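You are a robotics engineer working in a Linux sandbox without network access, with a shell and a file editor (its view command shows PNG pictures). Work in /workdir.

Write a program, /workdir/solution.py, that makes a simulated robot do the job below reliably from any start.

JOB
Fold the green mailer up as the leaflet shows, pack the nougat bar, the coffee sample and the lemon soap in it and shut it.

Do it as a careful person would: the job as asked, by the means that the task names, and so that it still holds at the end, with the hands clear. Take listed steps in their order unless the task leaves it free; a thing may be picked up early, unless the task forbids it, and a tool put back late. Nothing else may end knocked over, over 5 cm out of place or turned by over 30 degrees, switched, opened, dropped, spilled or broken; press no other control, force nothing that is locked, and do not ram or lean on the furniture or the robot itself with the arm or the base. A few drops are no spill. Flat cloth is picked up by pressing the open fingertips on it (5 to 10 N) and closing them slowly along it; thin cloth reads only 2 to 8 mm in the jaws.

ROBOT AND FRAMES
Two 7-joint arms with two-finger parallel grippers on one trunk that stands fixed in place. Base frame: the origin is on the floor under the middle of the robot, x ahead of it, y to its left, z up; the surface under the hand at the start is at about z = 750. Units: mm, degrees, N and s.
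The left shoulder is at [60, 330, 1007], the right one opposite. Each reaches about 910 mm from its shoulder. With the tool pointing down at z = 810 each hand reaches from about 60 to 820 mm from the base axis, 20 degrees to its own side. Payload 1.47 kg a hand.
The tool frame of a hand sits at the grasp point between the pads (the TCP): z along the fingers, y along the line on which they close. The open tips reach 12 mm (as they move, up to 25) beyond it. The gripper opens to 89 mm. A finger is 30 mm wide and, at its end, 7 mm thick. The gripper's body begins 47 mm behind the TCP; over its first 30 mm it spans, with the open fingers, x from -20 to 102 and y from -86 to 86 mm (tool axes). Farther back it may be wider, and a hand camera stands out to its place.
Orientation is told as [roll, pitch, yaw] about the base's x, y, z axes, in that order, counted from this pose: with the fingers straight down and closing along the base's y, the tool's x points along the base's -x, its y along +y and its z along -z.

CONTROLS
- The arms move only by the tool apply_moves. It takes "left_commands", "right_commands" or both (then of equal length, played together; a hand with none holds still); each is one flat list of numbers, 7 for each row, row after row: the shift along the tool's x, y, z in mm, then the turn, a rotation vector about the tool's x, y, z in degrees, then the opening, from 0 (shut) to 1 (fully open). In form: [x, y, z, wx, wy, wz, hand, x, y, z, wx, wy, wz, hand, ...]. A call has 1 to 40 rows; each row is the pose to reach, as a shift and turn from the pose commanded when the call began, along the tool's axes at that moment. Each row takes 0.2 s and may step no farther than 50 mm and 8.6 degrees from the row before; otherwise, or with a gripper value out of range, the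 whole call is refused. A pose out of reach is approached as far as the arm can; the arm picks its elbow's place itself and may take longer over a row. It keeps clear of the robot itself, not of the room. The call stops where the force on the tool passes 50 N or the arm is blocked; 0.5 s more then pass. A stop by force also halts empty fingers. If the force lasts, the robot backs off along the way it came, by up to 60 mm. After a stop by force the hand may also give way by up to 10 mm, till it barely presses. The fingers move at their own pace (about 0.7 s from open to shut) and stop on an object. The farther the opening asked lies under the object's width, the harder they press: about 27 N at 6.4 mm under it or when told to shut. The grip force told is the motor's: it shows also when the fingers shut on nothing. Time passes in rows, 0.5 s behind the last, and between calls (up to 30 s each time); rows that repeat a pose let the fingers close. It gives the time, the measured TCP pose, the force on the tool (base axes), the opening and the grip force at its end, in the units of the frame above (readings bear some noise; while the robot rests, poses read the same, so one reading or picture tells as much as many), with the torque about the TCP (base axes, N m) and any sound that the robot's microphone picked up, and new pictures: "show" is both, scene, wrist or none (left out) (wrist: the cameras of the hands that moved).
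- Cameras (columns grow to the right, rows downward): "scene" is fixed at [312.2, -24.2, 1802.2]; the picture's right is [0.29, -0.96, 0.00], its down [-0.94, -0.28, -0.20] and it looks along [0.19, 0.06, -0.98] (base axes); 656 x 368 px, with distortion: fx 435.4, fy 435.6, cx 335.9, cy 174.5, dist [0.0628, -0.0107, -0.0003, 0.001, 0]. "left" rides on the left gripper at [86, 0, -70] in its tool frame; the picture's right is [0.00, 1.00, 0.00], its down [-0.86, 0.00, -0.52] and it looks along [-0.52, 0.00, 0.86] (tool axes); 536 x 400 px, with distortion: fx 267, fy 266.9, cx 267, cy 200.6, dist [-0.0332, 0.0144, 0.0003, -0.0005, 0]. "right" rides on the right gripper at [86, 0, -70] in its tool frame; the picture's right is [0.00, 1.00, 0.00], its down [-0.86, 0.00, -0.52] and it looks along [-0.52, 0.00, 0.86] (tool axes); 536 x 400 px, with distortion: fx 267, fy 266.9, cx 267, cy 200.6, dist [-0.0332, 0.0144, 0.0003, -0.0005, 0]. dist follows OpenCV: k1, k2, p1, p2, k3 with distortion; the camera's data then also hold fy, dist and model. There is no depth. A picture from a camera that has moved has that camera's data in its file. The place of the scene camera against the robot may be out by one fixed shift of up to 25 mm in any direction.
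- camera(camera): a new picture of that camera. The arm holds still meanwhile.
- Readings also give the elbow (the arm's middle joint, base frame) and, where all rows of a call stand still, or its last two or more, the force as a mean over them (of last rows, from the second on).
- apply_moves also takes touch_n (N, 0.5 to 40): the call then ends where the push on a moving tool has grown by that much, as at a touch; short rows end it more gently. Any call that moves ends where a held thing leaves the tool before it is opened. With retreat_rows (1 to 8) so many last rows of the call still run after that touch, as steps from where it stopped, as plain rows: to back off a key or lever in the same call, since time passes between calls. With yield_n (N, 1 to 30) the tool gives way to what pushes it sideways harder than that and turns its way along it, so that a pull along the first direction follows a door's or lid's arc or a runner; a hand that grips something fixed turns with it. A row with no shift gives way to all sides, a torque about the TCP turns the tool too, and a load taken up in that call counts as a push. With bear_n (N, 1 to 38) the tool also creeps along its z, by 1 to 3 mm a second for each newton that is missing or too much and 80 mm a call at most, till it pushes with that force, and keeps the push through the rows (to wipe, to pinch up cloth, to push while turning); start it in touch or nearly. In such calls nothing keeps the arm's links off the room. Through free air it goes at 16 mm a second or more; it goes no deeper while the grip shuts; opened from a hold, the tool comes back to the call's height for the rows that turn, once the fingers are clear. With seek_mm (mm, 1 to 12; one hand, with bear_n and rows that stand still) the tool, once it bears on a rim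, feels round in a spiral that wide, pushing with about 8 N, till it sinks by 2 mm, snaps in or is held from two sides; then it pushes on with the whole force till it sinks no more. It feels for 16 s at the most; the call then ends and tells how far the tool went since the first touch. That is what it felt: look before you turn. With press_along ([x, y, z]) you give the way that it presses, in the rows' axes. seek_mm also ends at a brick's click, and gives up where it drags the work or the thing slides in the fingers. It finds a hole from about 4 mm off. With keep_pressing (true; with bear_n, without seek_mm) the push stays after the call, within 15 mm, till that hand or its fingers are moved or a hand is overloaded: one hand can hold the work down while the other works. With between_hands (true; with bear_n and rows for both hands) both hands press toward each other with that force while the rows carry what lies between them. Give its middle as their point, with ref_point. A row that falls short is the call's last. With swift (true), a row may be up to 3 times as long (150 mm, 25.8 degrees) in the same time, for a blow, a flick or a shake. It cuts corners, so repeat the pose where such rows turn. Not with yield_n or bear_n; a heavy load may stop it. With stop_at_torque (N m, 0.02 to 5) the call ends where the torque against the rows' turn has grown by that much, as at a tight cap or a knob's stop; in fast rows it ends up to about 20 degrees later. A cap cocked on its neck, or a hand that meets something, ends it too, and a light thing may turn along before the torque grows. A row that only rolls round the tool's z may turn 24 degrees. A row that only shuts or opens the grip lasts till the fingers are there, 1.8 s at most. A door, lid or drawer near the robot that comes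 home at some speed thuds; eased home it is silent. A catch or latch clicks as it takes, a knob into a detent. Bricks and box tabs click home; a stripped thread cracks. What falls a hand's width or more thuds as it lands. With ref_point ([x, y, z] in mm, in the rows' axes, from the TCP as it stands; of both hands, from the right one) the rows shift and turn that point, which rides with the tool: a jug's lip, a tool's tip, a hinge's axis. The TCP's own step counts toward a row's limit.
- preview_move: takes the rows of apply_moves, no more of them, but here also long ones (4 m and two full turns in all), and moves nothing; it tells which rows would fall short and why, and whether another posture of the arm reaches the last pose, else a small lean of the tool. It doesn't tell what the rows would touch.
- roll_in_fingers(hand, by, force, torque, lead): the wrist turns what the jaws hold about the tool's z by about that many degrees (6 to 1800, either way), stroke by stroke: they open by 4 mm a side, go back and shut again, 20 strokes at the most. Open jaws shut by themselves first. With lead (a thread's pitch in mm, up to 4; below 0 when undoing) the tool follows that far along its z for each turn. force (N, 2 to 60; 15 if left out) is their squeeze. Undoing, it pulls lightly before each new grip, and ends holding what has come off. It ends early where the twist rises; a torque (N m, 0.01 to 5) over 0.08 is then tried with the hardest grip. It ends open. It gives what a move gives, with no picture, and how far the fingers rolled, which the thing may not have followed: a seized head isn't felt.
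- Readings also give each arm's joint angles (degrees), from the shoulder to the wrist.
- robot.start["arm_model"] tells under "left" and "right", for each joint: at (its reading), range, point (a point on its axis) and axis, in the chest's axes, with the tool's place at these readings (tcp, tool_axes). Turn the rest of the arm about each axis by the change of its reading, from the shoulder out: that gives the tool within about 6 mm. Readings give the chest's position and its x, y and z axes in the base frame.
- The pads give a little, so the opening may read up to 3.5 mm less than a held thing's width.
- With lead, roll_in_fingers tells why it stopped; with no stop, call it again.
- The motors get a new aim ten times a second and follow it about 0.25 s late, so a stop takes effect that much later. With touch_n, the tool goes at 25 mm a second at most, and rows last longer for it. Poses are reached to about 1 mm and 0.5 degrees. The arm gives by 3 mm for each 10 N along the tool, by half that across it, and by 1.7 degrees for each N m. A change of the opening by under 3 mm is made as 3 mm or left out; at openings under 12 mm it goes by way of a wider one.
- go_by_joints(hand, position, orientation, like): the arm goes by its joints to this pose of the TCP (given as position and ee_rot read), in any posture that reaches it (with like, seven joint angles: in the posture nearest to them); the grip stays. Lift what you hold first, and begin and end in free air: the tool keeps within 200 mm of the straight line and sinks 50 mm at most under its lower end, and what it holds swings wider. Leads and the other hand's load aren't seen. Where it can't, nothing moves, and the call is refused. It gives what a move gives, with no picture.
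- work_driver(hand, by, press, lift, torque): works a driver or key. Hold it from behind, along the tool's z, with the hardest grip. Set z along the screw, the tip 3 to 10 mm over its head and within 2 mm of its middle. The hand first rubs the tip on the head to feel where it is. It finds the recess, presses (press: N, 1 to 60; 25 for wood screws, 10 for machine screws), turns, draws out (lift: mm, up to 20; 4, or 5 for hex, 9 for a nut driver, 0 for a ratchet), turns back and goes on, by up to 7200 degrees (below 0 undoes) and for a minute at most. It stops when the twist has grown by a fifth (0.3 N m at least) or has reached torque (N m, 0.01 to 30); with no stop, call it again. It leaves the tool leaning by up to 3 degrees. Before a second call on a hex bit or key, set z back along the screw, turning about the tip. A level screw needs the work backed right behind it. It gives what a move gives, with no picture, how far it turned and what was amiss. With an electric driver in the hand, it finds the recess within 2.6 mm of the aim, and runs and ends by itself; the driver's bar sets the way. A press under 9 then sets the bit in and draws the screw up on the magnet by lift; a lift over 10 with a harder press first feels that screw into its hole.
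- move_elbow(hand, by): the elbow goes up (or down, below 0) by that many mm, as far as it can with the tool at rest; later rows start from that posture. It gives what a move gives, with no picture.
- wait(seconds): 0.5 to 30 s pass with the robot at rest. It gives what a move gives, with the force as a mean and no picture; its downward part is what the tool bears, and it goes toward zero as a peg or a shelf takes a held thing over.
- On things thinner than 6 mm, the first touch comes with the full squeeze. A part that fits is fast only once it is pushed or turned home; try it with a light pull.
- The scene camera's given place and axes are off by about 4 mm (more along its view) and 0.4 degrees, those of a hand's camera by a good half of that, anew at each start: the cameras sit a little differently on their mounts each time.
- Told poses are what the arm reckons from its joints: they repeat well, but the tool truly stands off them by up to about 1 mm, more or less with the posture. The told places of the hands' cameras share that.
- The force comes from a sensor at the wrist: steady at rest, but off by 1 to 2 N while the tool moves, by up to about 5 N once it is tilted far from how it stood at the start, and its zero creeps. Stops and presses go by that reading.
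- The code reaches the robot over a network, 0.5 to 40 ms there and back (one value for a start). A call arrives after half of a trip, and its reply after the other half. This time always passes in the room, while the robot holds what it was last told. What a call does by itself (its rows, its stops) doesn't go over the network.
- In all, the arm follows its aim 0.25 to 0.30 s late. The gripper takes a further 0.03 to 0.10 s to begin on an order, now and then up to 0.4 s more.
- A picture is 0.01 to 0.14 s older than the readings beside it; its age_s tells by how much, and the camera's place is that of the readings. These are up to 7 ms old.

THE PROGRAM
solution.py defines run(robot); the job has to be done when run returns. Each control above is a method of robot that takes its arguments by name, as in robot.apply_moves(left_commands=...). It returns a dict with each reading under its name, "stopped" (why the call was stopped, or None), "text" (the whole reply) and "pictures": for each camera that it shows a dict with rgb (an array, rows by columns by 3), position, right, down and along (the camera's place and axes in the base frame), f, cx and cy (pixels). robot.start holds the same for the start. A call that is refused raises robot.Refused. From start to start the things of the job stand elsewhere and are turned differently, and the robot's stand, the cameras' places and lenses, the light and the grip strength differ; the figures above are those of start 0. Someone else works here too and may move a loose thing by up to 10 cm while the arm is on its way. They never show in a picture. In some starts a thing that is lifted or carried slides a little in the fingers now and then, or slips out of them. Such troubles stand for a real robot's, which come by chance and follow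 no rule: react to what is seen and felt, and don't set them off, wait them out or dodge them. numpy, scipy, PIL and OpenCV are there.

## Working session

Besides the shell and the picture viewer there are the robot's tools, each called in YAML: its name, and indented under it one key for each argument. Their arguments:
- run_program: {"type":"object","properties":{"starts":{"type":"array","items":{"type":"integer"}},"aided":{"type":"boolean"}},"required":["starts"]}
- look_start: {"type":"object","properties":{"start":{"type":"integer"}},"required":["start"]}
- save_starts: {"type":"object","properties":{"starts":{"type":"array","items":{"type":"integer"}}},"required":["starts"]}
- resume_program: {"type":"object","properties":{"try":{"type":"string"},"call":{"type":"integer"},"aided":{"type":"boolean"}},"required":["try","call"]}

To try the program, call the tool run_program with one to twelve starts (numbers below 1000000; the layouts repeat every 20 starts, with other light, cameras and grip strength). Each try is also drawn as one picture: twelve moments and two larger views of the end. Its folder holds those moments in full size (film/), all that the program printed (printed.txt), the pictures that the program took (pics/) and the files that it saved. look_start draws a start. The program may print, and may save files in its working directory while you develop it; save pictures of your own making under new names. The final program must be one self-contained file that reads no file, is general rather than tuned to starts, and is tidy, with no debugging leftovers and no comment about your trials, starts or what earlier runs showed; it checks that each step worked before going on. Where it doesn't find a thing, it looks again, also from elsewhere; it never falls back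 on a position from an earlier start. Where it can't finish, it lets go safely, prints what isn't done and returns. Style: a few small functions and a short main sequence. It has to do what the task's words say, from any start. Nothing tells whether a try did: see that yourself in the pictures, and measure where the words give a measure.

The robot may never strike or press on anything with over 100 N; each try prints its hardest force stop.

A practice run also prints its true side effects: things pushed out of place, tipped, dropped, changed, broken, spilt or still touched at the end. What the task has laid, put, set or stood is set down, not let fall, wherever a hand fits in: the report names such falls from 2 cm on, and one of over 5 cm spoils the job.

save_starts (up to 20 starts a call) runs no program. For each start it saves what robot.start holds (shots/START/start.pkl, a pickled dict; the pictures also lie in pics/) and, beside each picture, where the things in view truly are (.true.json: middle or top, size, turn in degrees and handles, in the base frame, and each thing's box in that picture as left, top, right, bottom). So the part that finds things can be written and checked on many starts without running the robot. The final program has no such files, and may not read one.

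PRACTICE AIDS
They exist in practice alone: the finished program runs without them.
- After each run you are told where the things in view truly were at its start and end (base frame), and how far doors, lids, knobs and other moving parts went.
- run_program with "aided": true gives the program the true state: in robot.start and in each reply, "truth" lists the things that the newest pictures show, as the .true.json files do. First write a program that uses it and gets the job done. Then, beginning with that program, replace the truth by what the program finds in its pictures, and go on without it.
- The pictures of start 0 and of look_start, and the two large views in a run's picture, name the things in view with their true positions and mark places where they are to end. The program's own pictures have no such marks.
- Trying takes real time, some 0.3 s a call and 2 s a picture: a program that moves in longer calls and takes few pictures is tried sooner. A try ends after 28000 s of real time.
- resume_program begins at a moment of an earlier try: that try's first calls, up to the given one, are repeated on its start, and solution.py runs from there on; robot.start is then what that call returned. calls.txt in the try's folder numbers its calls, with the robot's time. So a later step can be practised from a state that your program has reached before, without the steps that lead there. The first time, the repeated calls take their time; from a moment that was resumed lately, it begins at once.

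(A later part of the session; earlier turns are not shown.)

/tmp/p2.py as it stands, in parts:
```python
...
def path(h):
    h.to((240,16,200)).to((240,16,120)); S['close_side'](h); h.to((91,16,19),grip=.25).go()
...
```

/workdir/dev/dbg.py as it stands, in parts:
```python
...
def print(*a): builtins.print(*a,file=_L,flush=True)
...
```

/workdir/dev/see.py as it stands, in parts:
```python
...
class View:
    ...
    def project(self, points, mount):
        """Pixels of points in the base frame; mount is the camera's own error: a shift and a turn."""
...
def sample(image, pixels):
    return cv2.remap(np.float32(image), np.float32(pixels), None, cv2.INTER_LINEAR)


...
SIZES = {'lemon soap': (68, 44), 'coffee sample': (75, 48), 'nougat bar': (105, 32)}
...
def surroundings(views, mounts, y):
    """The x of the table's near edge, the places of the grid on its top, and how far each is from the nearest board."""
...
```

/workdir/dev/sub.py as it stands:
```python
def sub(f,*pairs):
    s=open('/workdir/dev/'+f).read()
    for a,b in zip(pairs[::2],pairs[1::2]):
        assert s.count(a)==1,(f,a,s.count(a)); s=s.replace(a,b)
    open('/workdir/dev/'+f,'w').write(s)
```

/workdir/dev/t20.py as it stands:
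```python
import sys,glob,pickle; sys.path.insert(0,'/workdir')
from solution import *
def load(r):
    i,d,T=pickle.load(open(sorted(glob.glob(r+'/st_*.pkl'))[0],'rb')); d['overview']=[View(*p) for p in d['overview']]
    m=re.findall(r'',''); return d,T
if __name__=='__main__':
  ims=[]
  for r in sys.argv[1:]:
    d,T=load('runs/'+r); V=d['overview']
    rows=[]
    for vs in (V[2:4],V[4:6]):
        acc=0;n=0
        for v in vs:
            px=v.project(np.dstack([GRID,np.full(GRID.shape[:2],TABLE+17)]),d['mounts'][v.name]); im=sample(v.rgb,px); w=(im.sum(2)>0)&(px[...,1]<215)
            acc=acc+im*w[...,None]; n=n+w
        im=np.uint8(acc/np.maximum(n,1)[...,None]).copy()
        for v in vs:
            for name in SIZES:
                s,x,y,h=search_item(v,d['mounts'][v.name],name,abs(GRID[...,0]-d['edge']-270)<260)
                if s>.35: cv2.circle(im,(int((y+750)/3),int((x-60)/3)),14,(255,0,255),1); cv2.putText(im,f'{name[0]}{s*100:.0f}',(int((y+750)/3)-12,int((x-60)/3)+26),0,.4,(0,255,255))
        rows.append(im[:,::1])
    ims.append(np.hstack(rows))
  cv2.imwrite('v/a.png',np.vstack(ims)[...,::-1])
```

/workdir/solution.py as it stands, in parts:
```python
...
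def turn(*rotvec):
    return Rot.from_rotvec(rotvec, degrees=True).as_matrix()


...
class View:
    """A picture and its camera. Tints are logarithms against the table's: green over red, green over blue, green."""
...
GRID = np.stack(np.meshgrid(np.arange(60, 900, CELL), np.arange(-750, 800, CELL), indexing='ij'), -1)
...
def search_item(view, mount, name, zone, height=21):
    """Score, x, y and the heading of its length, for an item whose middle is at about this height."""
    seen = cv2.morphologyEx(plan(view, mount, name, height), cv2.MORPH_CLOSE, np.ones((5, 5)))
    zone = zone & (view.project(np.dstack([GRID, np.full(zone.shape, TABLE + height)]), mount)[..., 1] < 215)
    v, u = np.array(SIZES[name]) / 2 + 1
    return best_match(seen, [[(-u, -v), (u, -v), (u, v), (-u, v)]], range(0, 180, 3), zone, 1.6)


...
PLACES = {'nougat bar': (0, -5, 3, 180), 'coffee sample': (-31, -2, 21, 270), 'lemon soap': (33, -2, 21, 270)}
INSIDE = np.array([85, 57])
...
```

```bash
cd /workdir; python3 - <<'E'
import sys,glob,json; sys.path.insert(0,'/workdir')
from solution import *
ims=[]
for j in sorted(glob.glob('runs/098_start115/pics/*.json'),key=lambda f:int(f.split('/')[-1].split('_')[0])):
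    c=json.load(open(j)); p=np.array(c['position'])
    if abs(p[1])<15 and abs(p[0]-400+106)<12 and p[2]<1000:
        c['rgb']=cv2.imread(j[:-4]+'png')[...,::-1].copy(); v=View('right',c)
        ins=(abs((GRID-[400,1])@turn(0,0,-90)[:2,:2])<INSIDE).all(2)
        print(j[-14:],*[(n[0],np.round(search_item(v,np.r_[np.zeros(6),.5],n,ins,PLACES[n][2]+14),2).tolist()) for n in PLACES])
        ims.append(np.hstack([c['rgb'][80:260,140:400],np.uint8(np.dstack([v.masks['lemon soap'],v.masks['lemon soap'],v.masks['coffee sample']])*255)[80:260,140:400]]))
cv2.imwrite('v/a.png',cv2.resize(np.vstack([ims[3],ims[5],ims[-1]])[...,::-1],None,fx=1.5,fy=1.5))
E
```

```text
361_right.json ('n', [0.0, 438.0, 0.0, 171.0]) ('c', [0.03, 345.0, 27.0, 78.0]) ('l', [0.0, 60.0, -750.0, 177.0])
/376_left.json ('n', [0.71, 396.0, 3.0, 84.0]) ('c', [0.06, 396.0, 12.0, 111.0]) ('l', [0.0, 60.0, -750.0, 177.0])
381_right.json ('n', [0.64, 399.0, 3.0, 84.0]) ('c', [0.1, 393.0, -9.0, 99.0]) ('l', [0.0, 60.0, -750.0, 177.0])
394_right.json ('n', [0.7, 399.0, 0.0, 96.0]) ('c', [0.08, 387.0, 6.0, 81.0]) ('l', [0.0, 60.0, -750.0, 177.0])
423_right.json ('n', [0.18, 396.0, -30.0, 96.0]) ('c', [0.61, 393.0, 30.0, 0.0]) ('l', [0.0, 60.0, -750.0, 177.0])
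429_right.json ('n', [0.16, 381.0, -6.0, 123.0]) ('c', [0.61, 399.0, 30.0, 0.0]) ('l', [0.0, 60.0, -750.0, 177.0])
443_right.json ('n', [0.0, 60.0, -750.0, 177.0]) ('c', [0.63, 393.0, 30.0, 0.0]) ('l', [0.34, 417.0, -33.0, 105.0])
460_right.json ('n', [0.01, 372.0, 45.0, 123.0]) ('c', [0.65, 393.0, 30.0, 0.0]) ('l', [0.37, 420.0, -42.0, 75.0])
477_right.json ('n', [0.0, 60.0, -750.0, 177.0]) ('c', [0.71, 393.0, 30.0, 0.0]) ('l', [0.34, 420.0, -42.0, 75.0])
502_right.json ('n', [0.0, 369.0, 45.0, 123.0]) ('c', [0.7, 393.0, 30.0, 0.0]) ('l', [0.36, 417.0, -33.0, 105.0])
518_right.json ('n', [0.0, 60.0, -750.0, 177.0]) ('c', [0.65, 393.0, 30.0, 0.0]) ('l', [0.35, 417.0, -33.0, 105.0])
535_right.json ('n', [0.0, 345.0, 39.0, 123.0]) ('c', [0.66, 399.0, 30.0, 0.0]) ('l', [0.33, 417.0, -33.0, 105.0])
551_right.json ('n', [0.0, 369.0, 45.0, 123.0]) ('c', [0.67, 393.0, 30.0, 0.0]) ('l', [0.35, 417.0, -33.0, 105.0])
576_right.json ('n', [0.0, 345.0, 45.0, 123.0]) ('c', [0.61, 393.0, 30.0, 0.0]) ('l', [0.35, 417.0, -30.0, 105.0])
593_right.json ('n', [0.0, 366.0, 45.0, 123.0]) ('c', [0.64, 393.0, 30.0, 0.0]) ('l', [0.34, 417.0, -33.0, 105.0])
609_right.json ('n', [0.0, 345.0, 45.0, 123.0]) ('c', [0.6, 393.0, 30.0, 0.0]) ('l', [0.35, 417.0, -33.0, 105.0])
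626_right.json ('n', [0.0, 357.0, 45.0, 123.0]) ('c', [0.62, 393.0, 30.0, 0.0]) ('l', [0.36, 417.0, -33.0, 105.0])
651_right.json ('n', [0.0, 372.0, 39.0, 123.0]) ('c', [0.66, 393.0, 30.0, 0.0]) ('l', [0.34, 417.0, -33.0, 105.0])
667_right.json ('n', [0.0, 60.0, -750.0, 177.0]) ('c', [0.6, 393.0, 30.0, 0.0]) ('l', [0.35, 417.0, -33.0, 105.0])
684_right.json ('n', [0.0, 345.0, -30.0, 90.0]) ('c', [0.62, 399.0, 30.0, 0.0]) ('l', [0.35, 420.0, -33.0, 105.0])
700_right.json ('n', [0.0, 369.0, 45.0, 123.0]) ('c', [0.72, 393.0, 30.0, 0.0]) ('l', [0.37, 420.0, -33.0, 105.0])
```

View /workdir/v/a.png

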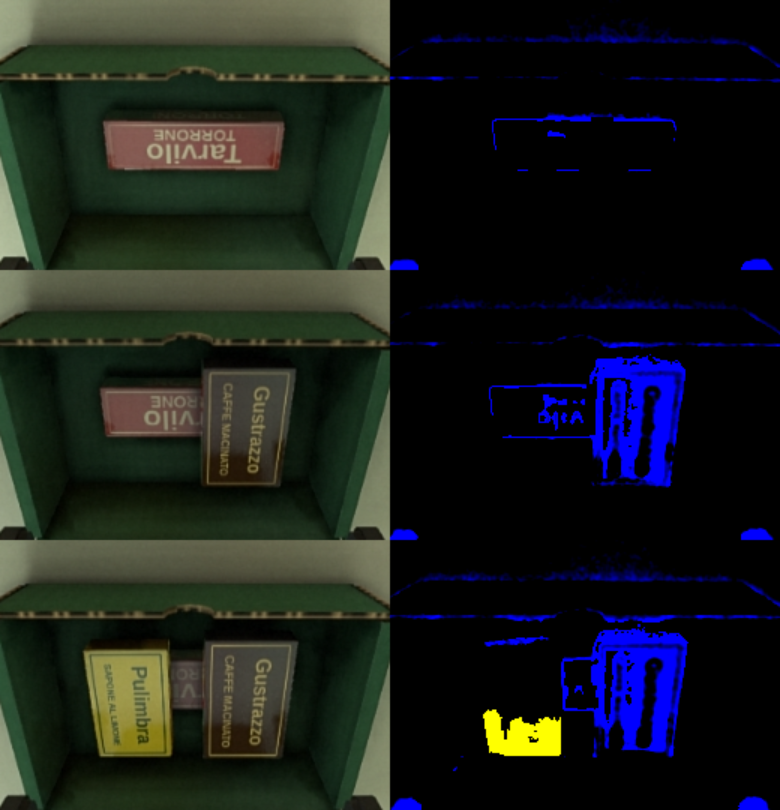

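```bash
cd /workdir; cat > dev/t24.py <<'E'
"""all in-tray pictures after each item, from whole runs"""
import sys,glob,pickle,json,os; sys.path.insert(0,'/workdir')
from solution import *
def collect():
    out=[]
    for r in sorted(sum((glob.glob(p) for p in ('runs/07[89]*','runs/080*','runs/083*','runs/084*','runs/098*','runs/099*','runs/1*')),[])):
        L=[]
        for j in sorted(glob.glob(r+'/pics/*.json'),key=lambda f:int(f.split('/')[-1].split('_')[0])):
            c=json.load(open(j))
            if 'position' not in c or 'scene' in j: continue
            p=np.array(c['position']); a=np.array(c['along'])
            if abs(p[2]-750-232)<6 and a[0]>.49 and abs(a[1])<.08:
                c['rgb']=cv2.imread(j[:-4]+'png')[...,::-1].copy(); d=a[:2]/np.hypot(*a[:2])
                L.append((j,c,dict(x=p[0]+106*d[0],y=p[1]+106*d[1],heading=np.degrees(np.arctan2(d[1],d[0])))))
        new=int(r[5:8])>90
        if new and len(L)>=6: L=[L[1],L[-3],L[-1]] if len(L)==6 else [L[1],L[-3] if '115' not in r else L[4],L[-1]]
        if len(L)==3: out.append((r[5:],new,L))
    return out
M=np.r_[np.zeros(6),.5]
def find(c,s,name):
    A=turn(0,0,s['heading']-90)[:2,:2]; o=np.array([s['x'],s['y']]); v=View('right',c)
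    sc,x,y,h=search_item(v,M,name,(abs((GRID-o)@A)<INSIDE).all(2),PLACES[name][2]+14)
    return np.r_[sc,([x,y]-o)@A,(h-s['heading']-PLACES[name][3])%180-90]
OLD={'nougat bar':(0,0),'coffee sample':(31,0),'lemon soap':(-33,0)}
if __name__=='__main__':
    R=[];F=[];N=[]
    for r,new,L in collect():
        row=[find(c,s,n)-np.r_[0,PLACES[n][:2] if new else OLD[n],0] for (j,c,s),n in zip(L,PLACES)]
        R.append(row); N.append(r); F.append([find(L[0][1],L[0][2],'coffee sample')[0],find(L[0][1],L[0][2],'lemon soap')[0],find(L[1][1],L[1][2],'lemon soap')[0]])
    R=np.array(R); np.set_printoptions(precision=2,suppress=True)
    print(len(R),'false max',np.max(F,0))
    for i,n in enumerate(PLACES):
        print(n,'min',R[:,i].min(0),'med',np.median(R[:,i],0),'max',R[:,i].max(0),[(N[k],round(R[k,i,0],2)) for k in R[:,i,0].argsort()[:4]])
E
python3 dev/t24.py; python3 - <<'E'
import sys; sys.path.insert(0,'/workdir/dev'); sys.path.insert(0,'/workdir')
import os; os.chdir('/workdir')
from t24 import *
C=collect(); ims=[L[2][1]['rgb'][110:250,175:365] for r,n,L in C]; ims+=[ims[0]*0]*(-len(ims)%7)
cv2.imwrite('v/a.png',np.vstack([np.hstack(ims[i:i+7]) for i in range(0,len(ims),7)])[...,::-1])
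E
```

```text
41 false max [0.18 0.   0.  ]
nougat bar min [  0.   -44.3   -8.5  -72.69] med [0.81 2.82 0.6  0.4 ] max [ 0.96  7.84 39.25  6.59] [('098_start119', np.float64(0.0)), ('098_start115', np.float64(0.71)), ('098_start117', np.float64(0.71)), ('084_start102', np.float64(0.77))]
coffee sample min [  0.6   -5.28 -14.71  -1.25] med [ 0.69  0.32 -0.19 -0.17] max [0.83 5.38 8.22 5.87] [('084_start103', np.float64(0.6)), ('098_start112', np.float64(0.6)), ('098_start115', np.float64(0.61)), ('078_start3', np.float64(0.62))]
lemon soap min [  0.37  -4.26  -6.38 -76.04] med [ 0.82  1.03 -0.53 -2.8 ] max [ 0.9   3.56 21.54 14.83] [('098_start115', np.float64(0.37)), ('098_start117', np.float64(0.38)), ('084_start107', np.float64(0.6)), ('098_start112', np.float64(0.67))]
```

View /workdir/v/a.png

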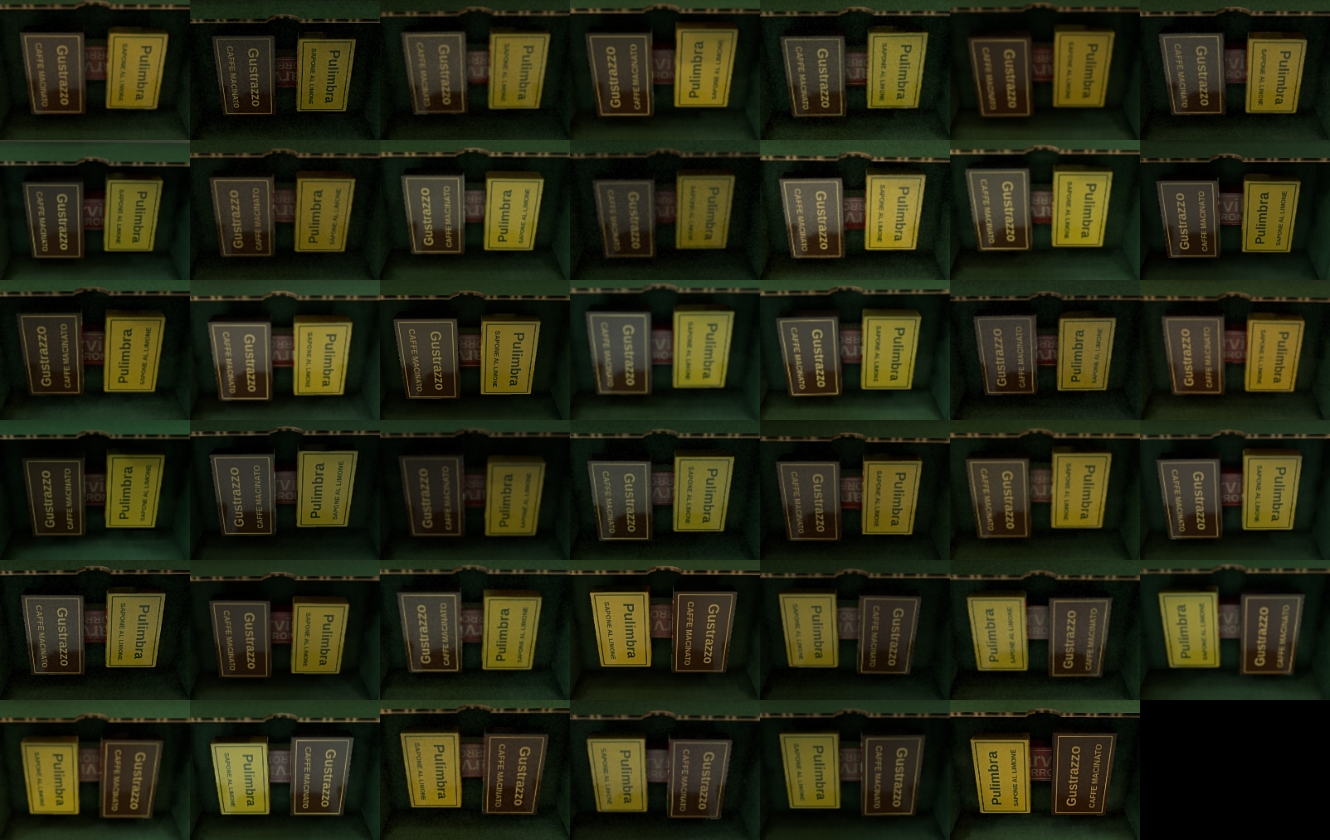

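```bash
cd /workdir; cat dev/t21.py | head -30; python3 - <<'E'
import sys,os; sys.path.insert(0,'/workdir/dev'); sys.path.insert(0,'/workdir')
from t24 import *
def tints(rgb):
    r, g, b = cv2.split(np.log(cv2.GaussianBlur(np.float32(rgb), (0, 0), .8) + 4))
    t = np.dstack([g - r, g - b, g]); table, samples = np.float32([0, .23, 4.95]), t[::4, ::4].reshape(-1, 3)
    for _ in range(4):
        near = (abs(samples - table) < (.15, .16, .75)).all(1)
        table = np.median(samples[near], 0) if near.any() else table
    return t-table
np.set_printoptions(precision=2,suppress=True)
S={n:[] for n in PLACES}
for r,new,L in collect():
  for (j,c,s),n in zip(L,PLACES):
    if '119' in r: continue
    v=View('right',c); A=turn(0,0,s['heading']-90); u0,v0=PLACES[n][:2] if new else OLD[n]; a,b=(np.array(SIZES[n])/2-9)[::1 if n[0]=='n' else -1]
    P=np.array([[u0+du,v0+dv,PLACES[n][2]+18] for du in np.linspace(-a,a,20) for dv in np.linspace(-b,b,20)])@A.T+[s['x'],s['y'],750]
    t=sample(tints(c['rgb']),v.project(P[None],M))[0]; S[n].append(np.percentile(t,[15,50,85],axis=0))
for n in S:
    X=np.array(S[n]); print(n,'p15 min',X[:,0].min(0),'median range',X[:,1].min(0),X[:,1].max(0),'p85 max',X[:,2].max(0))
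B=[]
for j in sorted(glob.glob('runs/09[8]*/pics/*.json')+glob.glob('runs/084*/pics/*.json')):
    if int(j.split('/')[-1].split('_')[0])>16 or 'scene' in j: continue
    t=tints(cv2.imread(j[:-4]+'png')[...,::-1])[:215]; m=cv2.erode(np.uint8((t[...,0]<-.05)&(t[...,1]>.15)&(t[...,1]<.55)&(t[...,2]>-.6)),np.ones((5,5)))>0
    if m.sum()>1500: B.append(np.percentile(t[m],[5,50,95],axis=0))
B=np.array(B); print(len(B),'boards',np.percentile(B[:,1],[0,5,50,95,100],axis=0),np.percentile(B[:,2],[50,95,100],axis=0))
E
```

```text
import sys,glob; sys.path.insert(0,'/workdir/dev')
from t20 import *
seen=set()
for r in sorted(glob.glob('runs/07[3-9]_*')+glob.glob('runs/08*_*'))[::-1]:
    n=int(r.split('start')[1])
    if n in seen or not glob.glob(r+'/st_*.pkl'): continue
    try: d,T=load(r)
    except Exception as e: continue
    seen.add(n); V=d['overview']
    e,top,room=surroundings(V,d['mounts'],d['shape']['y'])
    ys=GRID[top,1]; o=f'{n:3d} {n%20:2d} e{e:.0f} {ys.min()} {ys.max()} w{np.ptp(ys)} |'
    for name in SIZES:
        f=sorted([search_item(v,d['mounts'][v.name],name,top) for v in V])[::-1]; t=T[name]['centre']
        bad=[x[0] for x in f if np.hypot(x[1]-t[0],x[2]-t[1])>25]
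        o+=f' {name[0]} {f[0][0]:.2f} d{np.hypot(f[0][1]-t[0],f[0][2]-t[1]):.0f} y{t[1]:.0f} false {max(bad+[0]):.2f} |'
    print(o)
nougat bar p15 min [-1.13 -0.13 -1.41] median range [-0.63 -0.09 -1.02] [-0.31  0.08 -0.56] p85 max [-0.17  0.12 -0.17]
coffee sample p15 min [-0.44 -0.1  -1.73] median range [-0.22  0.01 -1.2 ] [-0.05  0.3  -0.61] p85 max [-0.01  0.63 -0.34]
lemon soap p15 min [-0.16  0.33 -0.61] median range [-0.14  0.44 -0.37] [-0.06  1.18  0.  ] p85 max [-0.01  1.53  0.05]
121 boards [[-0.49  0.2  -0.48]
 [-0.21  0.21 -0.35]
 [-0.19  0.24 -0.23]
 [-0.17  0.28 -0.1 ]
 [-0.16  0.36 -0.06]] [[-0.16  0.29 -0.08]
 [-0.14  0.48  0.05]
 [-0.13  0.5   0.11]]
```

```bash
cd /workdir; cat > dev/t25.py <<'E'
import sys; sys.path.insert(0,'/workdir/dev')
from t20 import *
seen=set(); R=[]
for r in sorted(glob.glob('runs/07[3-9]_*')+glob.glob('runs/08*_*'))[::-1]:
    n=int(r.split('start')[1])
    if n in seen or not glob.glob(r+'/st_*.pkl'): continue
    try: d,T=load(r)
    except Exception as e: continue
    seen.add(n); V=d['overview']; e,top,room=surroundings(V,d['mounts'],d['shape']['y']); row=[]
    for name in SIZES:
        f=sorted([search_item(v,d['mounts'][v.name],name,top) for v in V])[::-1]; t=T[name]['centre']
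        row.append([f[0][0],np.hypot(f[0][1]-t[0],f[0][2]-t[1]),max([x[0] for x in f if np.hypot(x[1]-t[0],x[2]-t[1])>25]+[0])])
    R.append(row)
R=np.array(R); np.set_printoptions(precision=2,suppress=True)
for i,n in enumerate(SIZES): print(len(R),n,'score',np.sort(R[:,i,0])[:4],'err',np.median(R[:,i,1]).round(1),np.sort(R[:,i,1])[-4:],'false',np.sort(R[:,i,2])[-4:])
E
sed -i "s/if len(L)==3: out/if len(L)==3 and '119' not in r: out/; s/round(R\[k,i,0\],2)/float(round(R[k,i,0],2))/" dev/t24.py
python3 dev/t25.py; cd dev; python3 -c "
from sub import sub
sub('see.py','(yellow > .55) & (green > -.3) & (light > -.6)','(yellow + green > .25) & (abs(green + .1) < .2) & (light > -.6)','(green < -.33) & (yellow','(green < -.27) & (yellow')"; cd ..; dev/F; python3 dev/t25.py & python3 dev/t24.py; wait
```

```text
30 lemon soap score [0.71 0.73 0.81 0.82] err 2.2 [4.12 4.24 4.47 4.47] false [0.03 0.06 0.07 0.07]
30 coffee sample score [0.57 0.6  0.6  0.61] err 3.6 [ 5.39  6.32  8.06 24.33] false [0.34 0.34 0.34 0.38]
30 nougat bar score [0.81 0.82 0.83 0.84] err 1.7 [  3.16   4.     4.47 373.2 ] false [0.39 0.49 0.53 0.9 ]
40 false max [0.08 0.02 0.02]
nougat bar min [ 0.78 -3.4  -8.5  -6.71] med [0.82 2.87 0.4  0.44] max [0.96 7.84 4.5  6.59] [('084_start104', 0.78), ('098_start114', 0.78), ('080_start31', 0.78), ('080_start30', 0.79)]
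coffee sample min [  0.61  -5.28 -14.71  -1.25] med [ 0.69  0.27  0.13 -0.14] max [0.82 5.38 8.21 5.87] [('084_start103', 0.61), ('084_start100', 0.63), ('098_start112', 0.63), ('080_start33', 0.64)]
lemon soap min [ 0.81 -4.26 -5.8  -3.64] med [ 0.87  0.77 -1.17 -2.8 ] max [0.9  3.56 6.54 3.77] [('080_start32', 0.81), ('080_start21', 0.82), ('084_start100', 0.83), ('098_start114', 0.83)]
Still running in the background as job /tmp/bash_jobs.1000/00b4d0c66ed0 (pid 15935).
```

```bash
cd /workdir; tail -3 /tmp/bash_jobs.1000/00b4d0c66ed0/stdout; nproc; python3 - <<'E'
import sys,os; sys.path.insert(0,'/workdir/dev'); sys.path.insert(0,'/workdir')
from t24 import *
C=collect(); E=[]
for r,new,L in C:
    j,c,s=L[1]; e=find(c,s,'coffee sample')[2]-(-2 if new else 0); E.append((e,r,c,new))
E.sort(key=lambda x:x[0]); print([(round(float(e)),r[:3]+r[9:]) for e,r,c,n in E[:4]+E[-3:]])
def im(c,new):
    v=View('right',c); x=250 if new else 175; return np.hstack([np.uint8((c['rgb']*1.8).clip(0,255))[100:250,x:x+110],np.uint8(np.dstack([v.masks['coffee sample']]*3)*255)[100:250,x:x+110]])
cv2.imwrite('v/a.png',cv2.resize(np.hstack([im(c,n) for e,r,c,n in E[:3]+E[-1:]])[...,::-1],None,fx=1.5,fy=1.5))
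E
```

```text
30 lemon soap score [0.63 0.7  0.74 0.75] err 2.2 [4.24 4.47 4.47 4.47] false [0.02 0.02 0.07 0.08]
30 coffee sample score [0.57 0.6  0.6  0.61] err 3.6 [ 5.39  6.32  8.06 24.33] false [0.34 0.35 0.36 0.38]
30 nougat bar score [0.81 0.81 0.83 0.84] err 1.7 [  3.16   4.     4.47 373.2 ] false [0.39 0.49 0.53 0.9 ]
2
[(-15, '08031'), (-12, '08033'), (-10, '08353'), (-6, '08032'), (6, '08036'), (7, '084102'), (8, '084103')]
```

View /workdir/v/a.png

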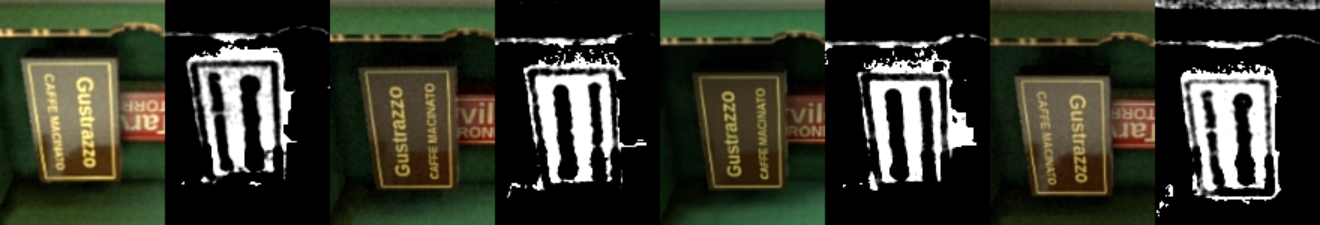

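```bash
cd /workdir/dev; python3 -c "
from sub import sub
sub('pack.py','PLACES[name][:2])) < 14).all()','PLACES[name][:2])) < (14, 18)).all()')"; cd ..; dev/F; python3 - <<'E'
import sys,glob,json; sys.path.insert(0,'/workdir')
from solution import *
R=[]
for j in sorted(glob.glob('runs/0[789][0-9]*/pics/*right.json')):
    if int(j.split('/')[-1].split('_')[0])>16 or int(j[5:8])<78: continue
    c=json.load(open(j)); c['rgb']=cv2.imread(j[:-4]+'png')[...,::-1].copy(); v=View('right',c)
    m=v.masks['lemon soap'][:215]; R.append((int(m.sum()),j,c))
R.sort(key=lambda x:-x[0]); print(len(R),[r[0] for r in R[::10]],[r[1] for r in R[:4]])
def im(c):
    v=View('right',c); return np.vstack([c['rgb'][:260],np.uint8(np.dstack([v.masks['lemon soap']]*3)*255)[:260]])
cv2.imwrite('v/a.png',cv2.resize(np.hstack([im(r[2]) for r in R[:4]])[...,::-1],None,fx=.65,fy=.65))
E
```

```text
200 [3610, 3265, 2770, 2448, 2216, 2011, 1860, 1699, 1587, 1509, 1373, 1220, 676, 313, 42, 1, 0, 0, 0, 0] ['runs/080_start36/pics/010_right.json', 'runs/080_start34/pics/010_right.json', 'runs/098_start116/pics/010_right.json', 'runs/098_start113/pics/000_right.json']
```

View /workdir/v/a.png

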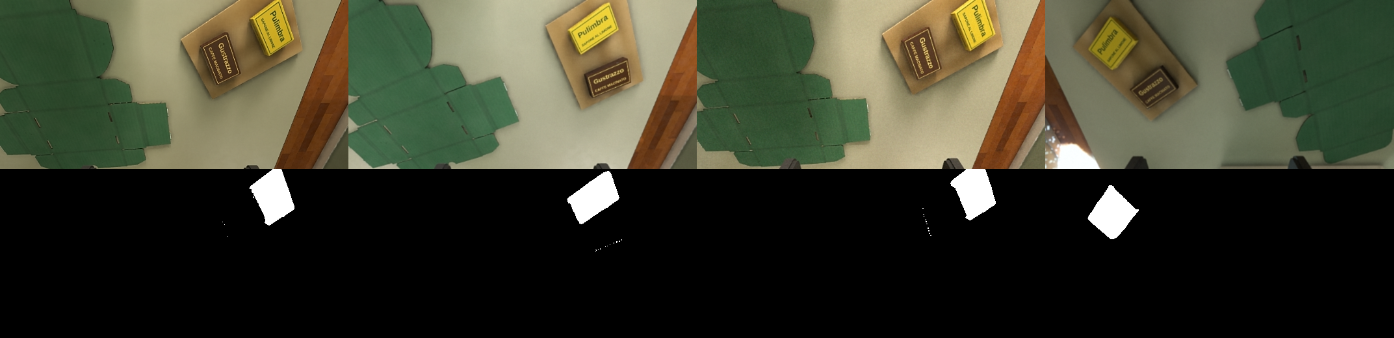

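```bash
cd /workdir; grep -H "STOP" runs/07[4-9]*/log.txt runs/08*/log.txt | grep -i "force" | cut -c6-150 | sed 's/log.txt://' | tail -14; cat runs/084*/printed.txt | cut -c1-100; dev/M none 5
```

```text
074_start15/drag            57s |l 94.9 -21.3 2.9 F 0.6 -0.3 1.3 op0.0/23 |r 77.3 74.4 2.6 F 0.7 -1.6 3.3 op0.0/23 | BOX -17 35 1 y115 t0
078_start15/drag            115s |l 83.9 -12.2 3.1 F 1.1 0.1 2.2 op0.0/22 |r 112.8 30.0 2.5 F -0.6 -0.8 0.9 op0.0/22 | BOX 10 12 1 y22 t0
078_start3/lock_side       473s |l 92.9 14.8 18.8 F 1.8 -2.6 7.6 | liw=127 BOX -4 0 1 y-0 t0 !!STOP:row 2 (right hand): the force on the 
079_start28/drag            61s |l 116.9 -7.4 2.6 F 0.3 -0.8 1.6 op0.0/21 |r 81.6 18.2 2.8 F 0.4 -1.0 2.9 op0.0/22 | BOX -14 6 1 y9 t0 !!
079_start28/crease_side     336s |r 228.4 -1.3 9.1 F -0.2 -0.2 0.3 | riw=1 row=0 rwt=1 BOX -6 2 1 y-0 t0 !!STOP:row 5 (left hand): the fo
080_start21/drag            52s |l 99.7 -14.0 2.7 F 0.1 0.0 0.6 op0.0/22 |r 99.4 -16.1 2.9 F 0.0 0.0 -0.4 op0.0/23 | BOX 0 -14 1 y-1 t0 !
080_start21/drag            60s |l 99.3 0.8 2.8 F -0.0 -0.4 1.9 op0.0/22 |r 99.2 0.1 2.7 F -0.2 -0.1 -0.2 op0.0/23 | BOX -1 4 1 y-1 t0 !!
080_start21/lower_lid       917s |r 7.7 -10.8 107.0 F 1.0 -0.0 4.7 | l=-10 tf=103 BOX 4 -69 1 y-0 t0 !!STOP:row 3 (right hand): the force
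080_start33/drag            56s |l 124.6 -14.9 2.8 F -0.7 -0.7 2.5 op0.0/22 |r 68.3 24.5 2.3 F 1.0 -0.8 2.5 op0.0/21 | BOX -23 4 1 y15 t0
082_start21/drag2           36s |l 109.5 -40.5 2.9 F -0.3 0.3 0.0 op0.0/22 |r 81.1 18.9 2.9 F 0.2 -0.5 0.1 op0.0/22 | BOX -10 -12 1 y9 t0
082_start21/drag2           78s |l 105.4 -60.1 2.8 F 0.4 0.8 0.9 op0.0/23 |r 91.3 -33.6 2.7 F 0.4 0.4 0.4 op0.0/22 | BOX -5 -35 1 y-2 t0 
082_start21/drag2           432s |l 107.5 -3.0 2.9 F 0.1 -0.1 1.9 op0.0/22 |r 92.1 -10.9 2.6 F 0.1 -0.0 1.2 op0.0/22 | BOX -6 2 1 y7 t0 !
082_start21/drag2           771s |l 101.5 -1.5 2.7 F -0.4 -0.2 0.3 op0.0/22 |r 97.3 -0.6 2.7 F 0.2 -0.8 2.5 op0.0/22 | BOX -2 3 1 y5 t0 !
082_start28/drag2           608s |l 92.3 -76.7 2.6 F -0.2 0.4 1.7 op0.0/22 |r 84.5 15.9 2.8 F -0.1 -0.5 1.7 op0.0/22 | BOX -2 -26 1 y40 t
pack: the lemon soap is not in the tray
fold_ears: stopped in row 28 (left hand): the force on the tool passed its limit at 50 N (the readin
pack: the lemon soap is not in the tray
pack: the coffee sample is not in the tray
pack: the lemon soap is not in the tray
pack: the lemon soap is not in the tray
pack: the lemon soap is not in the tray
pack: the lemon soap is not in the tray
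The job is not done: the lemon soap is not in the tray
pack: the lemon soap is not in the tray
pack: the lemon soap is not in the tray
pack: the coffee sample is not in the tray
pack: the nougat bar is not in the tray
```

run_program:
  starts: [110,111]
  aided: true

```text
start 110: the program ran to its end; ended at 518 s after 217 calls; force stops 0; side effects: none; picture: runs/099_start110/film.png
truly, at the start (base frame, mm): green mailer middle [368.0, -86.0, 751.0], turned -95.0 degrees; nougat bar middle [516.0, 357.0, 767.0], turned -24.0 degrees; green mailer inside top [372.0, -86.0, 753.0], turned -95.0 degrees; coffee sample middle [415.0, -406.0, 767.0], turned -64.0 degrees; lemon soap middle [495.0, -360.0, 767.0], turned -55.0 degrees; green mailer left back ear middle [465.0, 22.0, 751.0], turned to 0.0 degrees (shut 90.0, open 0.0); green mailer left inner wall middle [385.0, 100.0, 751.0], turned to 0.0 degrees (shut 90.0, open 0.0); green mailer right back ear middle [443.0, -210.0, 751.0], turned to 0.0 degrees (shut 90.0, open 0.0); right sample board middle [454.0, -383.0, 754.0], turned -60.0 degrees; green mailer left wall top middle [382.0, 68.0, 751.0], turned to 0.0 degrees (shut 90.0, open 0.0); green mailer right inner wall middle [350.0, -272.0, 751.0], turned to 0.0 degrees (shut 90.0, open 0.0); green mailer right wall top middle [353.0, -240.0, 751.0], turned to 0.0 degrees (shut 90.0, open 0.0); green mailer left outer wall middle [379.0, 36.0, 751.0], turned to -0.0 degrees (shut 90.0, open 0.0); green mailer left lid wing middle [552.0, 1.0, 751.0], turned to 0.0 degrees (shut 90.0, open 0.0); green mailer right lid wing middle [533.0, -205.0, 751.0], turned to 0.0 degrees (shut 90.0, open 0.0); green mailer right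 outer wall middle [356.0, -208.0, 751.0], turned to -0.0 degrees (shut 90.0, open 0.0)
truly, at the end (base frame, mm): green mailer middle [437.0, -27.0, 751.0], turned -90.0 degrees; nougat bar middle [516.0, 357.0, 767.0], turned -24.0 degrees; green mailer inside top [441.0, -27.0, 753.0], turned -90.0 degrees; coffee sample middle [415.0, -406.0, 767.0], turned -64.0 degrees; lemon soap middle [495.0, -360.0, 767.0], turned -55.0 degrees; green mailer right lid wing middle [525.0, -131.0, 861.0], turned to 0.2 degrees (shut 90.0, open 0.0); green mailer right wall top middle [437.0, -118.0, 810.0], turned to 89.0 degrees (shut 90.0, open 0.0); green mailer left lid wing middle [524.0, 76.0, 861.0], turned to 0.3 degrees (shut 90.0, open 0.0); green mailer tuck flap middle [563.0, -27.0, 933.0], turned to -1.1 degrees (shut 90.0, open 0.0); green mailer right outer wall middle [437.0, -121.0, 781.0], turned to 89.5 degrees (shut 90.0, open 0.0); green mailer right inner wall middle [437.0, -114.0, 781.0], turned to 90.3 degrees (shut 90.0, open 0.0); green mailer right back ear middle [470.0, -117.0, 780.0], turned to 89.5 degrees (shut 90.0, open 0.0); left sample board middle [516.0, 357.0, 754.0], turned -27.0 degrees; right sample board middle [454.0, -383.0, 754.0], turned -60.0 degrees; green mailer left wall top middle [437.0, 63.0, 810.0], turned to 88.2 degrees (shut 90.0, open 0.0); green mailer lid middle [524.0, -27.0, 860.0], turned to -27.4 degrees (shut 90.0, open 0.0)
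truly, parts that move: green mailer left back ear turns from 90 (shut) to 0 (open) degrees: 0 at the start, -78 to 156.5 on the way, 89.5 at the end; green mailer left inner wall turns from 90 (shut) to 0 (open) degrees: 0 at the start, 0 to 136.8 on the way, 91.1 at the end; green mailer right back ear turns from 90 (shut) to 0 (open) degrees: 0 at the start, -78 to 153.6 on the way, 89.5 at the end; green mailer left wall top turns from 90 (shut) to 0 (open) degrees: 0 at the start, 0 to 89.4 on the way, 88.2 at the end; green mailer right inner wall turns from 90 (shut) to 0 (open) degrees: 0 at the start, 0 to 124.6 on the way, 90.3 at the end; green mailer right wall top turns from 90 (shut) to 0 (open) degrees: 0 at the start, 0 to 90.5 on the way, 89 at the end; green mailer left outer wall turns from 90 (shut) to 0 (open) degrees: -0 at the start, -0 to 90.6 on the way, 89.5 at the end; green mailer left lid wing turns from 90 (shut) to 0 (open) degrees: 0 at the start, 0 to 0.4 on the way, 0.3 at the end

start 111: the program ran to its end; ended at 522 s after 216 calls; force stops 0; side effects: none; picture: runs/099_start111/film.png
truly, at the start (base frame, mm): green mailer middle [530.0, 62.0, 751.0], turned -101.0 degrees; nougat bar middle [632.0, 489.0, 767.0], turned -69.0 degrees; green mailer inside top [534.0, 61.0, 753.0], turned -101.0 degrees; coffee sample middle [618.0, -163.0, 767.0], turned 155.0 degrees; lemon soap middle [584.0, -248.0, 767.0], turned 164.0 degrees; green mailer right inner wall middle [495.0, -122.0, 751.0], turned to 0.0 degrees (shut 90.0, open 0.0); green mailer right wall top middle [501.0, -90.0, 751.0], turned to 0.0 degrees (shut 90.0, open 0.0); green mailer right outer wall middle [507.0, -59.0, 751.0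], turned to -0.0 degrees (shut 90.0, open 0.0); green mailer right front ear middle [423.0, -36.0, 751.0], turned to -0.0 degrees (shut 90.0, open 0.0); green mailer right back ear middle [593.0, -69.0, 751.0], turned to 0.0 degrees (shut 90.0, open 0.0); right sample board middle [602.0, -205.0, 754.0], turned 159.0 degrees; green mailer front wall middle [444.0, 78.0, 751.0], turned to 0.0 degrees (shut 90.0, open 0.0); green mailer back wall middle [617.0, 45.0, 751.0], turned to -0.0 degrees (shut 90.0, open 0.0); green mailer right lid wing middle [683.0, -73.0, 751.0], turned to 0.0 degrees (shut 90.0, open 0.0); green mailer left front ear middle [467.0, 192.0, 751.0], turned to -0.0 degrees (shut 90.0, open 0.0); green mailer left outer wall middle [553.0, 182.0, 751.0], turned to -0.0 degrees (shut 90.0, open 0.0)
truly, at the end (base frame, mm): green mailer middle [497.0, 4.0, 751.0], turned -90.0 degrees; nougat bar middle [632.0, 489.0, 767.0], turned -69.0 degrees; green mailer inside top [501.0, 4.0, 753.0], turned -90.0 degrees; coffee sample middle [618.0, -163.0, 767.0], turned 155.0 degrees; lemon soap middle [584.0, -248.0, 767.0], turned 164.0 degrees; green mailer left lid wing middle [584.0, 107.0, 862.0], turned to 0.2 degrees (shut 90.0, open 0.0); green mailer right lid wing middle [584.0, -100.0, 862.0], turned to 0.2 degrees (shut 90.0, open 0.0); green mailer left wall top middle [497.0, 94.0, 810.0], turned to 88.8 degrees (shut 90.0, open 0.0); green mailer right wall top middle [497.0, -87.0, 810.0], turned to 89.8 degrees (shut 90.0, open 0.0); green mailer left front ear middle [464.0, 94.0, 780.0], turned to 89.5 degrees (shut 90.0, open 0.0); green mailer left outer wall middle [497.0, 97.0, 781.0], turned to 89.5 degrees (shut 90.0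, open 0.0); green mailer left inner wall middle [497.0, 90.0, 781.0], turned to 90.5 degrees (shut 90.0, open 0.0); green mailer right outer wall middle [497.0, -90.0, 781.0], turned to 89.5 degrees (shut 90.0, open 0.0); green mailer right inner wall middle [497.0, -83.0, 781.0], turned to 89.5 degrees (shut 90.0, open 0.0); green mailer left back ear middle [531.0, 94.0, 780.0], turned to 89.5 degrees (shut 90.0, open 0.0); green mailer right back ear middle [531.0, -87.0, 780.0], turned to 89.5 degrees (shut 90.0, open 0.0)
truly, parts that move: green mailer right inner wall turns from 90 (shut) to 0 (open) degrees: 0 at the start, 0 to 121.5 on the way, 89.5 at the end; green mailer right wall top turns from 90 (shut) to 0 (open) degrees: 0 at the start, 0 to 90.4 on the way, 89.8 at the end; green mailer right outer wall turns from 90 (shut) to 0 (open) degrees: -0 at the start, -0 to 90.4 on the way, 89.5 at the end; green mailer right front ear turns from 90 (shut) to 0 (open) degrees: -0 at the start, -31.1 to 152.9 on the way, 89.5 at the end; green mailer right back ear turns from 90 (shut) to 0 (open) degrees: 0 at the start, -78.8 to 158.3 on the way, 89.5 at the end; green mailer front wall turns from 90 (shut) to 0 (open) degrees: 0 at the start, 0 to 149 on the way, 89.3 at the end; green mailer back wall turns from 90 (shut) to 0 (open) degrees: -0 at the start, -0 to 163 on the way, 89.2 at the end; green mailer right lid wing turns from 90 (shut) to 0 (open) degrees: 0 at the start, 0 to 0.2 on the way, 0.2 at the end
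```

```bash
cd /workdir; for s in 110 111 113; do python3 - $s <<'E'
import sys
C=[l.split() for l in open(f'/workdir/runs/098_start{sys.argv[1]}/calls.txt') if l[0].isdigit()]
k={'apply_moves':'a','camera':'C','go_by_joints':'J','preview_move':'P','wait':'W'}
s=''.join(k[c[3]] for c in C); i=s.find('aaaJaaaJ'); print(sys.argv[1],i,s[i-60:i],'|',s[i:i+20]); print([(c[0],c[1]) for c in C[i-5:i+3]])
E
done; awk '/== 4/{f=1} f' runs/099_start110/log.txt | cut -c1-150 | head -48
```

```text
110 159 aCaaaaaaaCaaaJJaCCaJaaaaCCaaaaCaaaaaaaaaaCaJJPaaaaaaaaaaaaaa | aaaJaaaJaCCaJaaaaCCa
[('155', '372.3'), ('156', '374.6'), ('157', '378.0'), ('158', '379.4'), ('159', '383.1'), ('160', '384.8'), ('161', '387.6'), ('162', '389.4')]
111 138 aaaaCaaaaaaaCaaaJJaaaaCaaaaaaaCaaaJJaCCaJaaaaCCaaaaCaaaaaaaa | aaaJaaaJaCCaaaaCaaaa
[('134', '314.1'), ('135', '315.1'), ('136', '316.7'), ('137', '318.8'), ('138', '320.3'), ('139', '321.4'), ('140', '327.0'), ('141', '329.2')]
113 137 aaaaCaaaaaaaCaaaJJaaaaCaaaaaaaCaaaJJaCCaJaaaaCCaaaaCaaaaaaaa | aaaJaaaJaCCaaaaCaaaa
[('133', '310.1'), ('134', '311.0'), ('135', '312.6'), ('136', '314.8'), ('137', '316.4'), ('138', '317.6'), ('139', '323.1'), ('140', '325.3')]
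== 4 fold_side 269.4 right
observe         273s |l 175.4 10.5 209.8 F -0.2 -0.2 0.6 |r 175.5 10.5 209.9 F 0.3 -0.2 0.4 | 
SEE rl n411 r0.004 at 368 -0 2.0 err 0.1 -1.1 0.0 f=95(92) b=74(74) l=-26(-27)
rest            275s |l 268.0 81.7 290.6 F -0.2 0.1 0.2 | 
hold_wall       283s |r 35.4 -58.1 32.5 F 0.3 -0.5 0.3 op2.9/26 | fw=90 
hold_wall       285s |r 35.2 -58.2 32.5 F 0.3 -0.7 1.3 op2.9/26 | 
make_room       288s |r 35.9 -58.6 92.5 F 0.4 -0.1 0.1 | 
observe         291s |l 175.1 9.9 210.1 F -0.1 -0.3 0.5 |r 175.9 10.2 209.5 F 0.4 -0.2 0.4 | 
SEE rl n432 r0.002 at 432 28 -0.3 err -0.7 -0.9 -0.3 f=92(90) b=75(75) l=-27(-27)
hold            294s |l 29.8 -4.4 14.1 F -0.3 0.2 0.5 | 
hold            295s |l 29.9 -4.6 8.3 F 0.3 -0.3 1.0 | touch 
hold            297s |l 29.7 -3.5 7.3 F 5.2 -8.9 30.8 op37.6/8 | 
observe         298s |r 175.9 9.8 210.0 F 0.3 -0.3 0.1 | 
SEE r n154 r0.004 at 433 27 -0.2 err -0.4 -1.7 -0.2 f=93(90) b=75(75) l=-26(-27)
lift_edge       304s |r 240.2 2.2 5.4 F 0.1 -0.3 0.4 | 
lift_edge       306s |r 239.8 2.1 0.3 F 0.1 -0.2 0.6 | touch 
lift_edge       307s |r 236.2 2.6 0.3 F 0.4 -0.1 0.4 | 
lift_edge       308s |r 233.9 2.7 0.3 F 2.0 0.6 0.2 | 
lift_edge       309s |r 233.6 2.7 0.4 F 4.3 1.4 0.3 | 
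lift_edge       310s |r 233.6 2.7 0.0 F 6.7 0.0 1.5 | 
lift_edge       312s |r 232.5 3.4 8.8 F 5.9 1.1 0.9 | riw=3 row=4 rwt=3 
lift_edge       314s |r 232.4 -0.5 6.8 F 8.9 0.9 1.5 | 
crease_side     315s |r 229.3 -1.5 10.4 F 10.6 -1.8 2.7 | riw=11 row=-0 rwt=11 
crease_side     320s |r 172.0 1.5 52.0 F 2.4 0.0 1.2 | riw=69 row=6 rwt=16 
crease_side     322s |r 244.9 -0.3 69.9 F -0.2 0.1 -0.1 | riw=32 rwt=5 
observe         328s |r 174.7 9.6 209.2 F 0.0 -0.4 0.2 | 
SEE r n169 r0.002 at 434 29 -0.1 err 0.0 -0.3 -0.1 f=93(90) b=75(75) l=-28(-27) rt=3(5) ri=37(32)
rest            331s |r 298.0 7.1 288.4 F 0.1 -0.2 0.2 | 
preview every row is in reach
close_side      343s |r 121.0 14.1 58.9 F 1.1 -0.6 2.6 | fw=87 rbe=84 rfe=88 riw=55 row=74 rwt=12 
close_side      351s |r 79.5 14.5 35.3 F -9.9 -1.3 15.9 op32.0/23 | bw=76 rbe=89 rfe=90 riw=116 row=90 rwt=30 
lock_side       353s |r 81.1 14.5 32.1 F -7.7 -0.8 16.0 op29.2/11 | riw=114 rwt=38 
lock_side       357s |r 89.4 14.9 28.6 F -0.1 -1.5 4.7 op12.0/26 | bw=80 riw=125 rwt=50 
lock_side       358s |r 90.4 15.0 27.8 F -0.4 -1.6 5.2 op10.0/20 | riw=123 rwt=55 
lock_side       361s |r 89.1 14.0 17.0 F -4.7 -2.5 19.5 | bw=82 riw=114 rwt=58 
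lock_side       363s |r 88.3 13.7 14.6 F -3.2 -4.4 32.4 | riw=98 rwt=74 
lock_side       366s |r 88.9 14.4 15.7 F -5.1 -0.3 18.3 | 
lock_side       369s |r 91.1 14.6 17.3 F -2.6 -0.9 8.4 op9.2/28 | riw=111 rwt=69 
lock_side       370s |r 91.1 14.6 17.2 F -2.1 -1.8 6.2 op9.2/28 | 
lock_side       374s |r 90.7 14.4 14.4 F -2.0 -2.7 22.1 | bw=88 fw=88 riw=95 rwt=85 BOX 2 2 1 y0 t0 heard: click, click
lock_side       375s |r 89.9 14.0 13.3 F -0.8 -4.5 31.3 | riw=90 rwt=90 BOX 2 2 1 y0 t0 
lock_side       378s |r 210.2 -17.0 170.7 F -0.0 0.2 0.5 | rwt=89 BOX 2 2 1 y0 t0 
rest            380s |r 298.7 81.7 290.8 F -0.1 0.2 0.3 | BOX 2 2 1 y0 t0 
let_go          385s |l 29.7 -6.0 70.9 F -0.1 -0.5 0.2 | !!STOP:row 5 (left hand): the held thing left the tool; the commanded pose is now the measure
let_go          387s |l 25.8 -1.5 129.9 F -0.1 -0.4 0.6 | 
rest            389s |l 241.3 5.6 290.3 F 0.3 -0.4 0.6 | 
== 5 fold_side 391.2 left
observe         395s |l 175.1 10.7 210.7 F 0.2 -0.0 0.6 |r 175.2 9.8 209.7 F 0.4 -0.3 0.2 | 
```

```bash
cd /workdir; dev/F; cp solution.py dev/final_v3.py.txt; grep -c "dev only\|experiment" solution.py
```

```text
0
```

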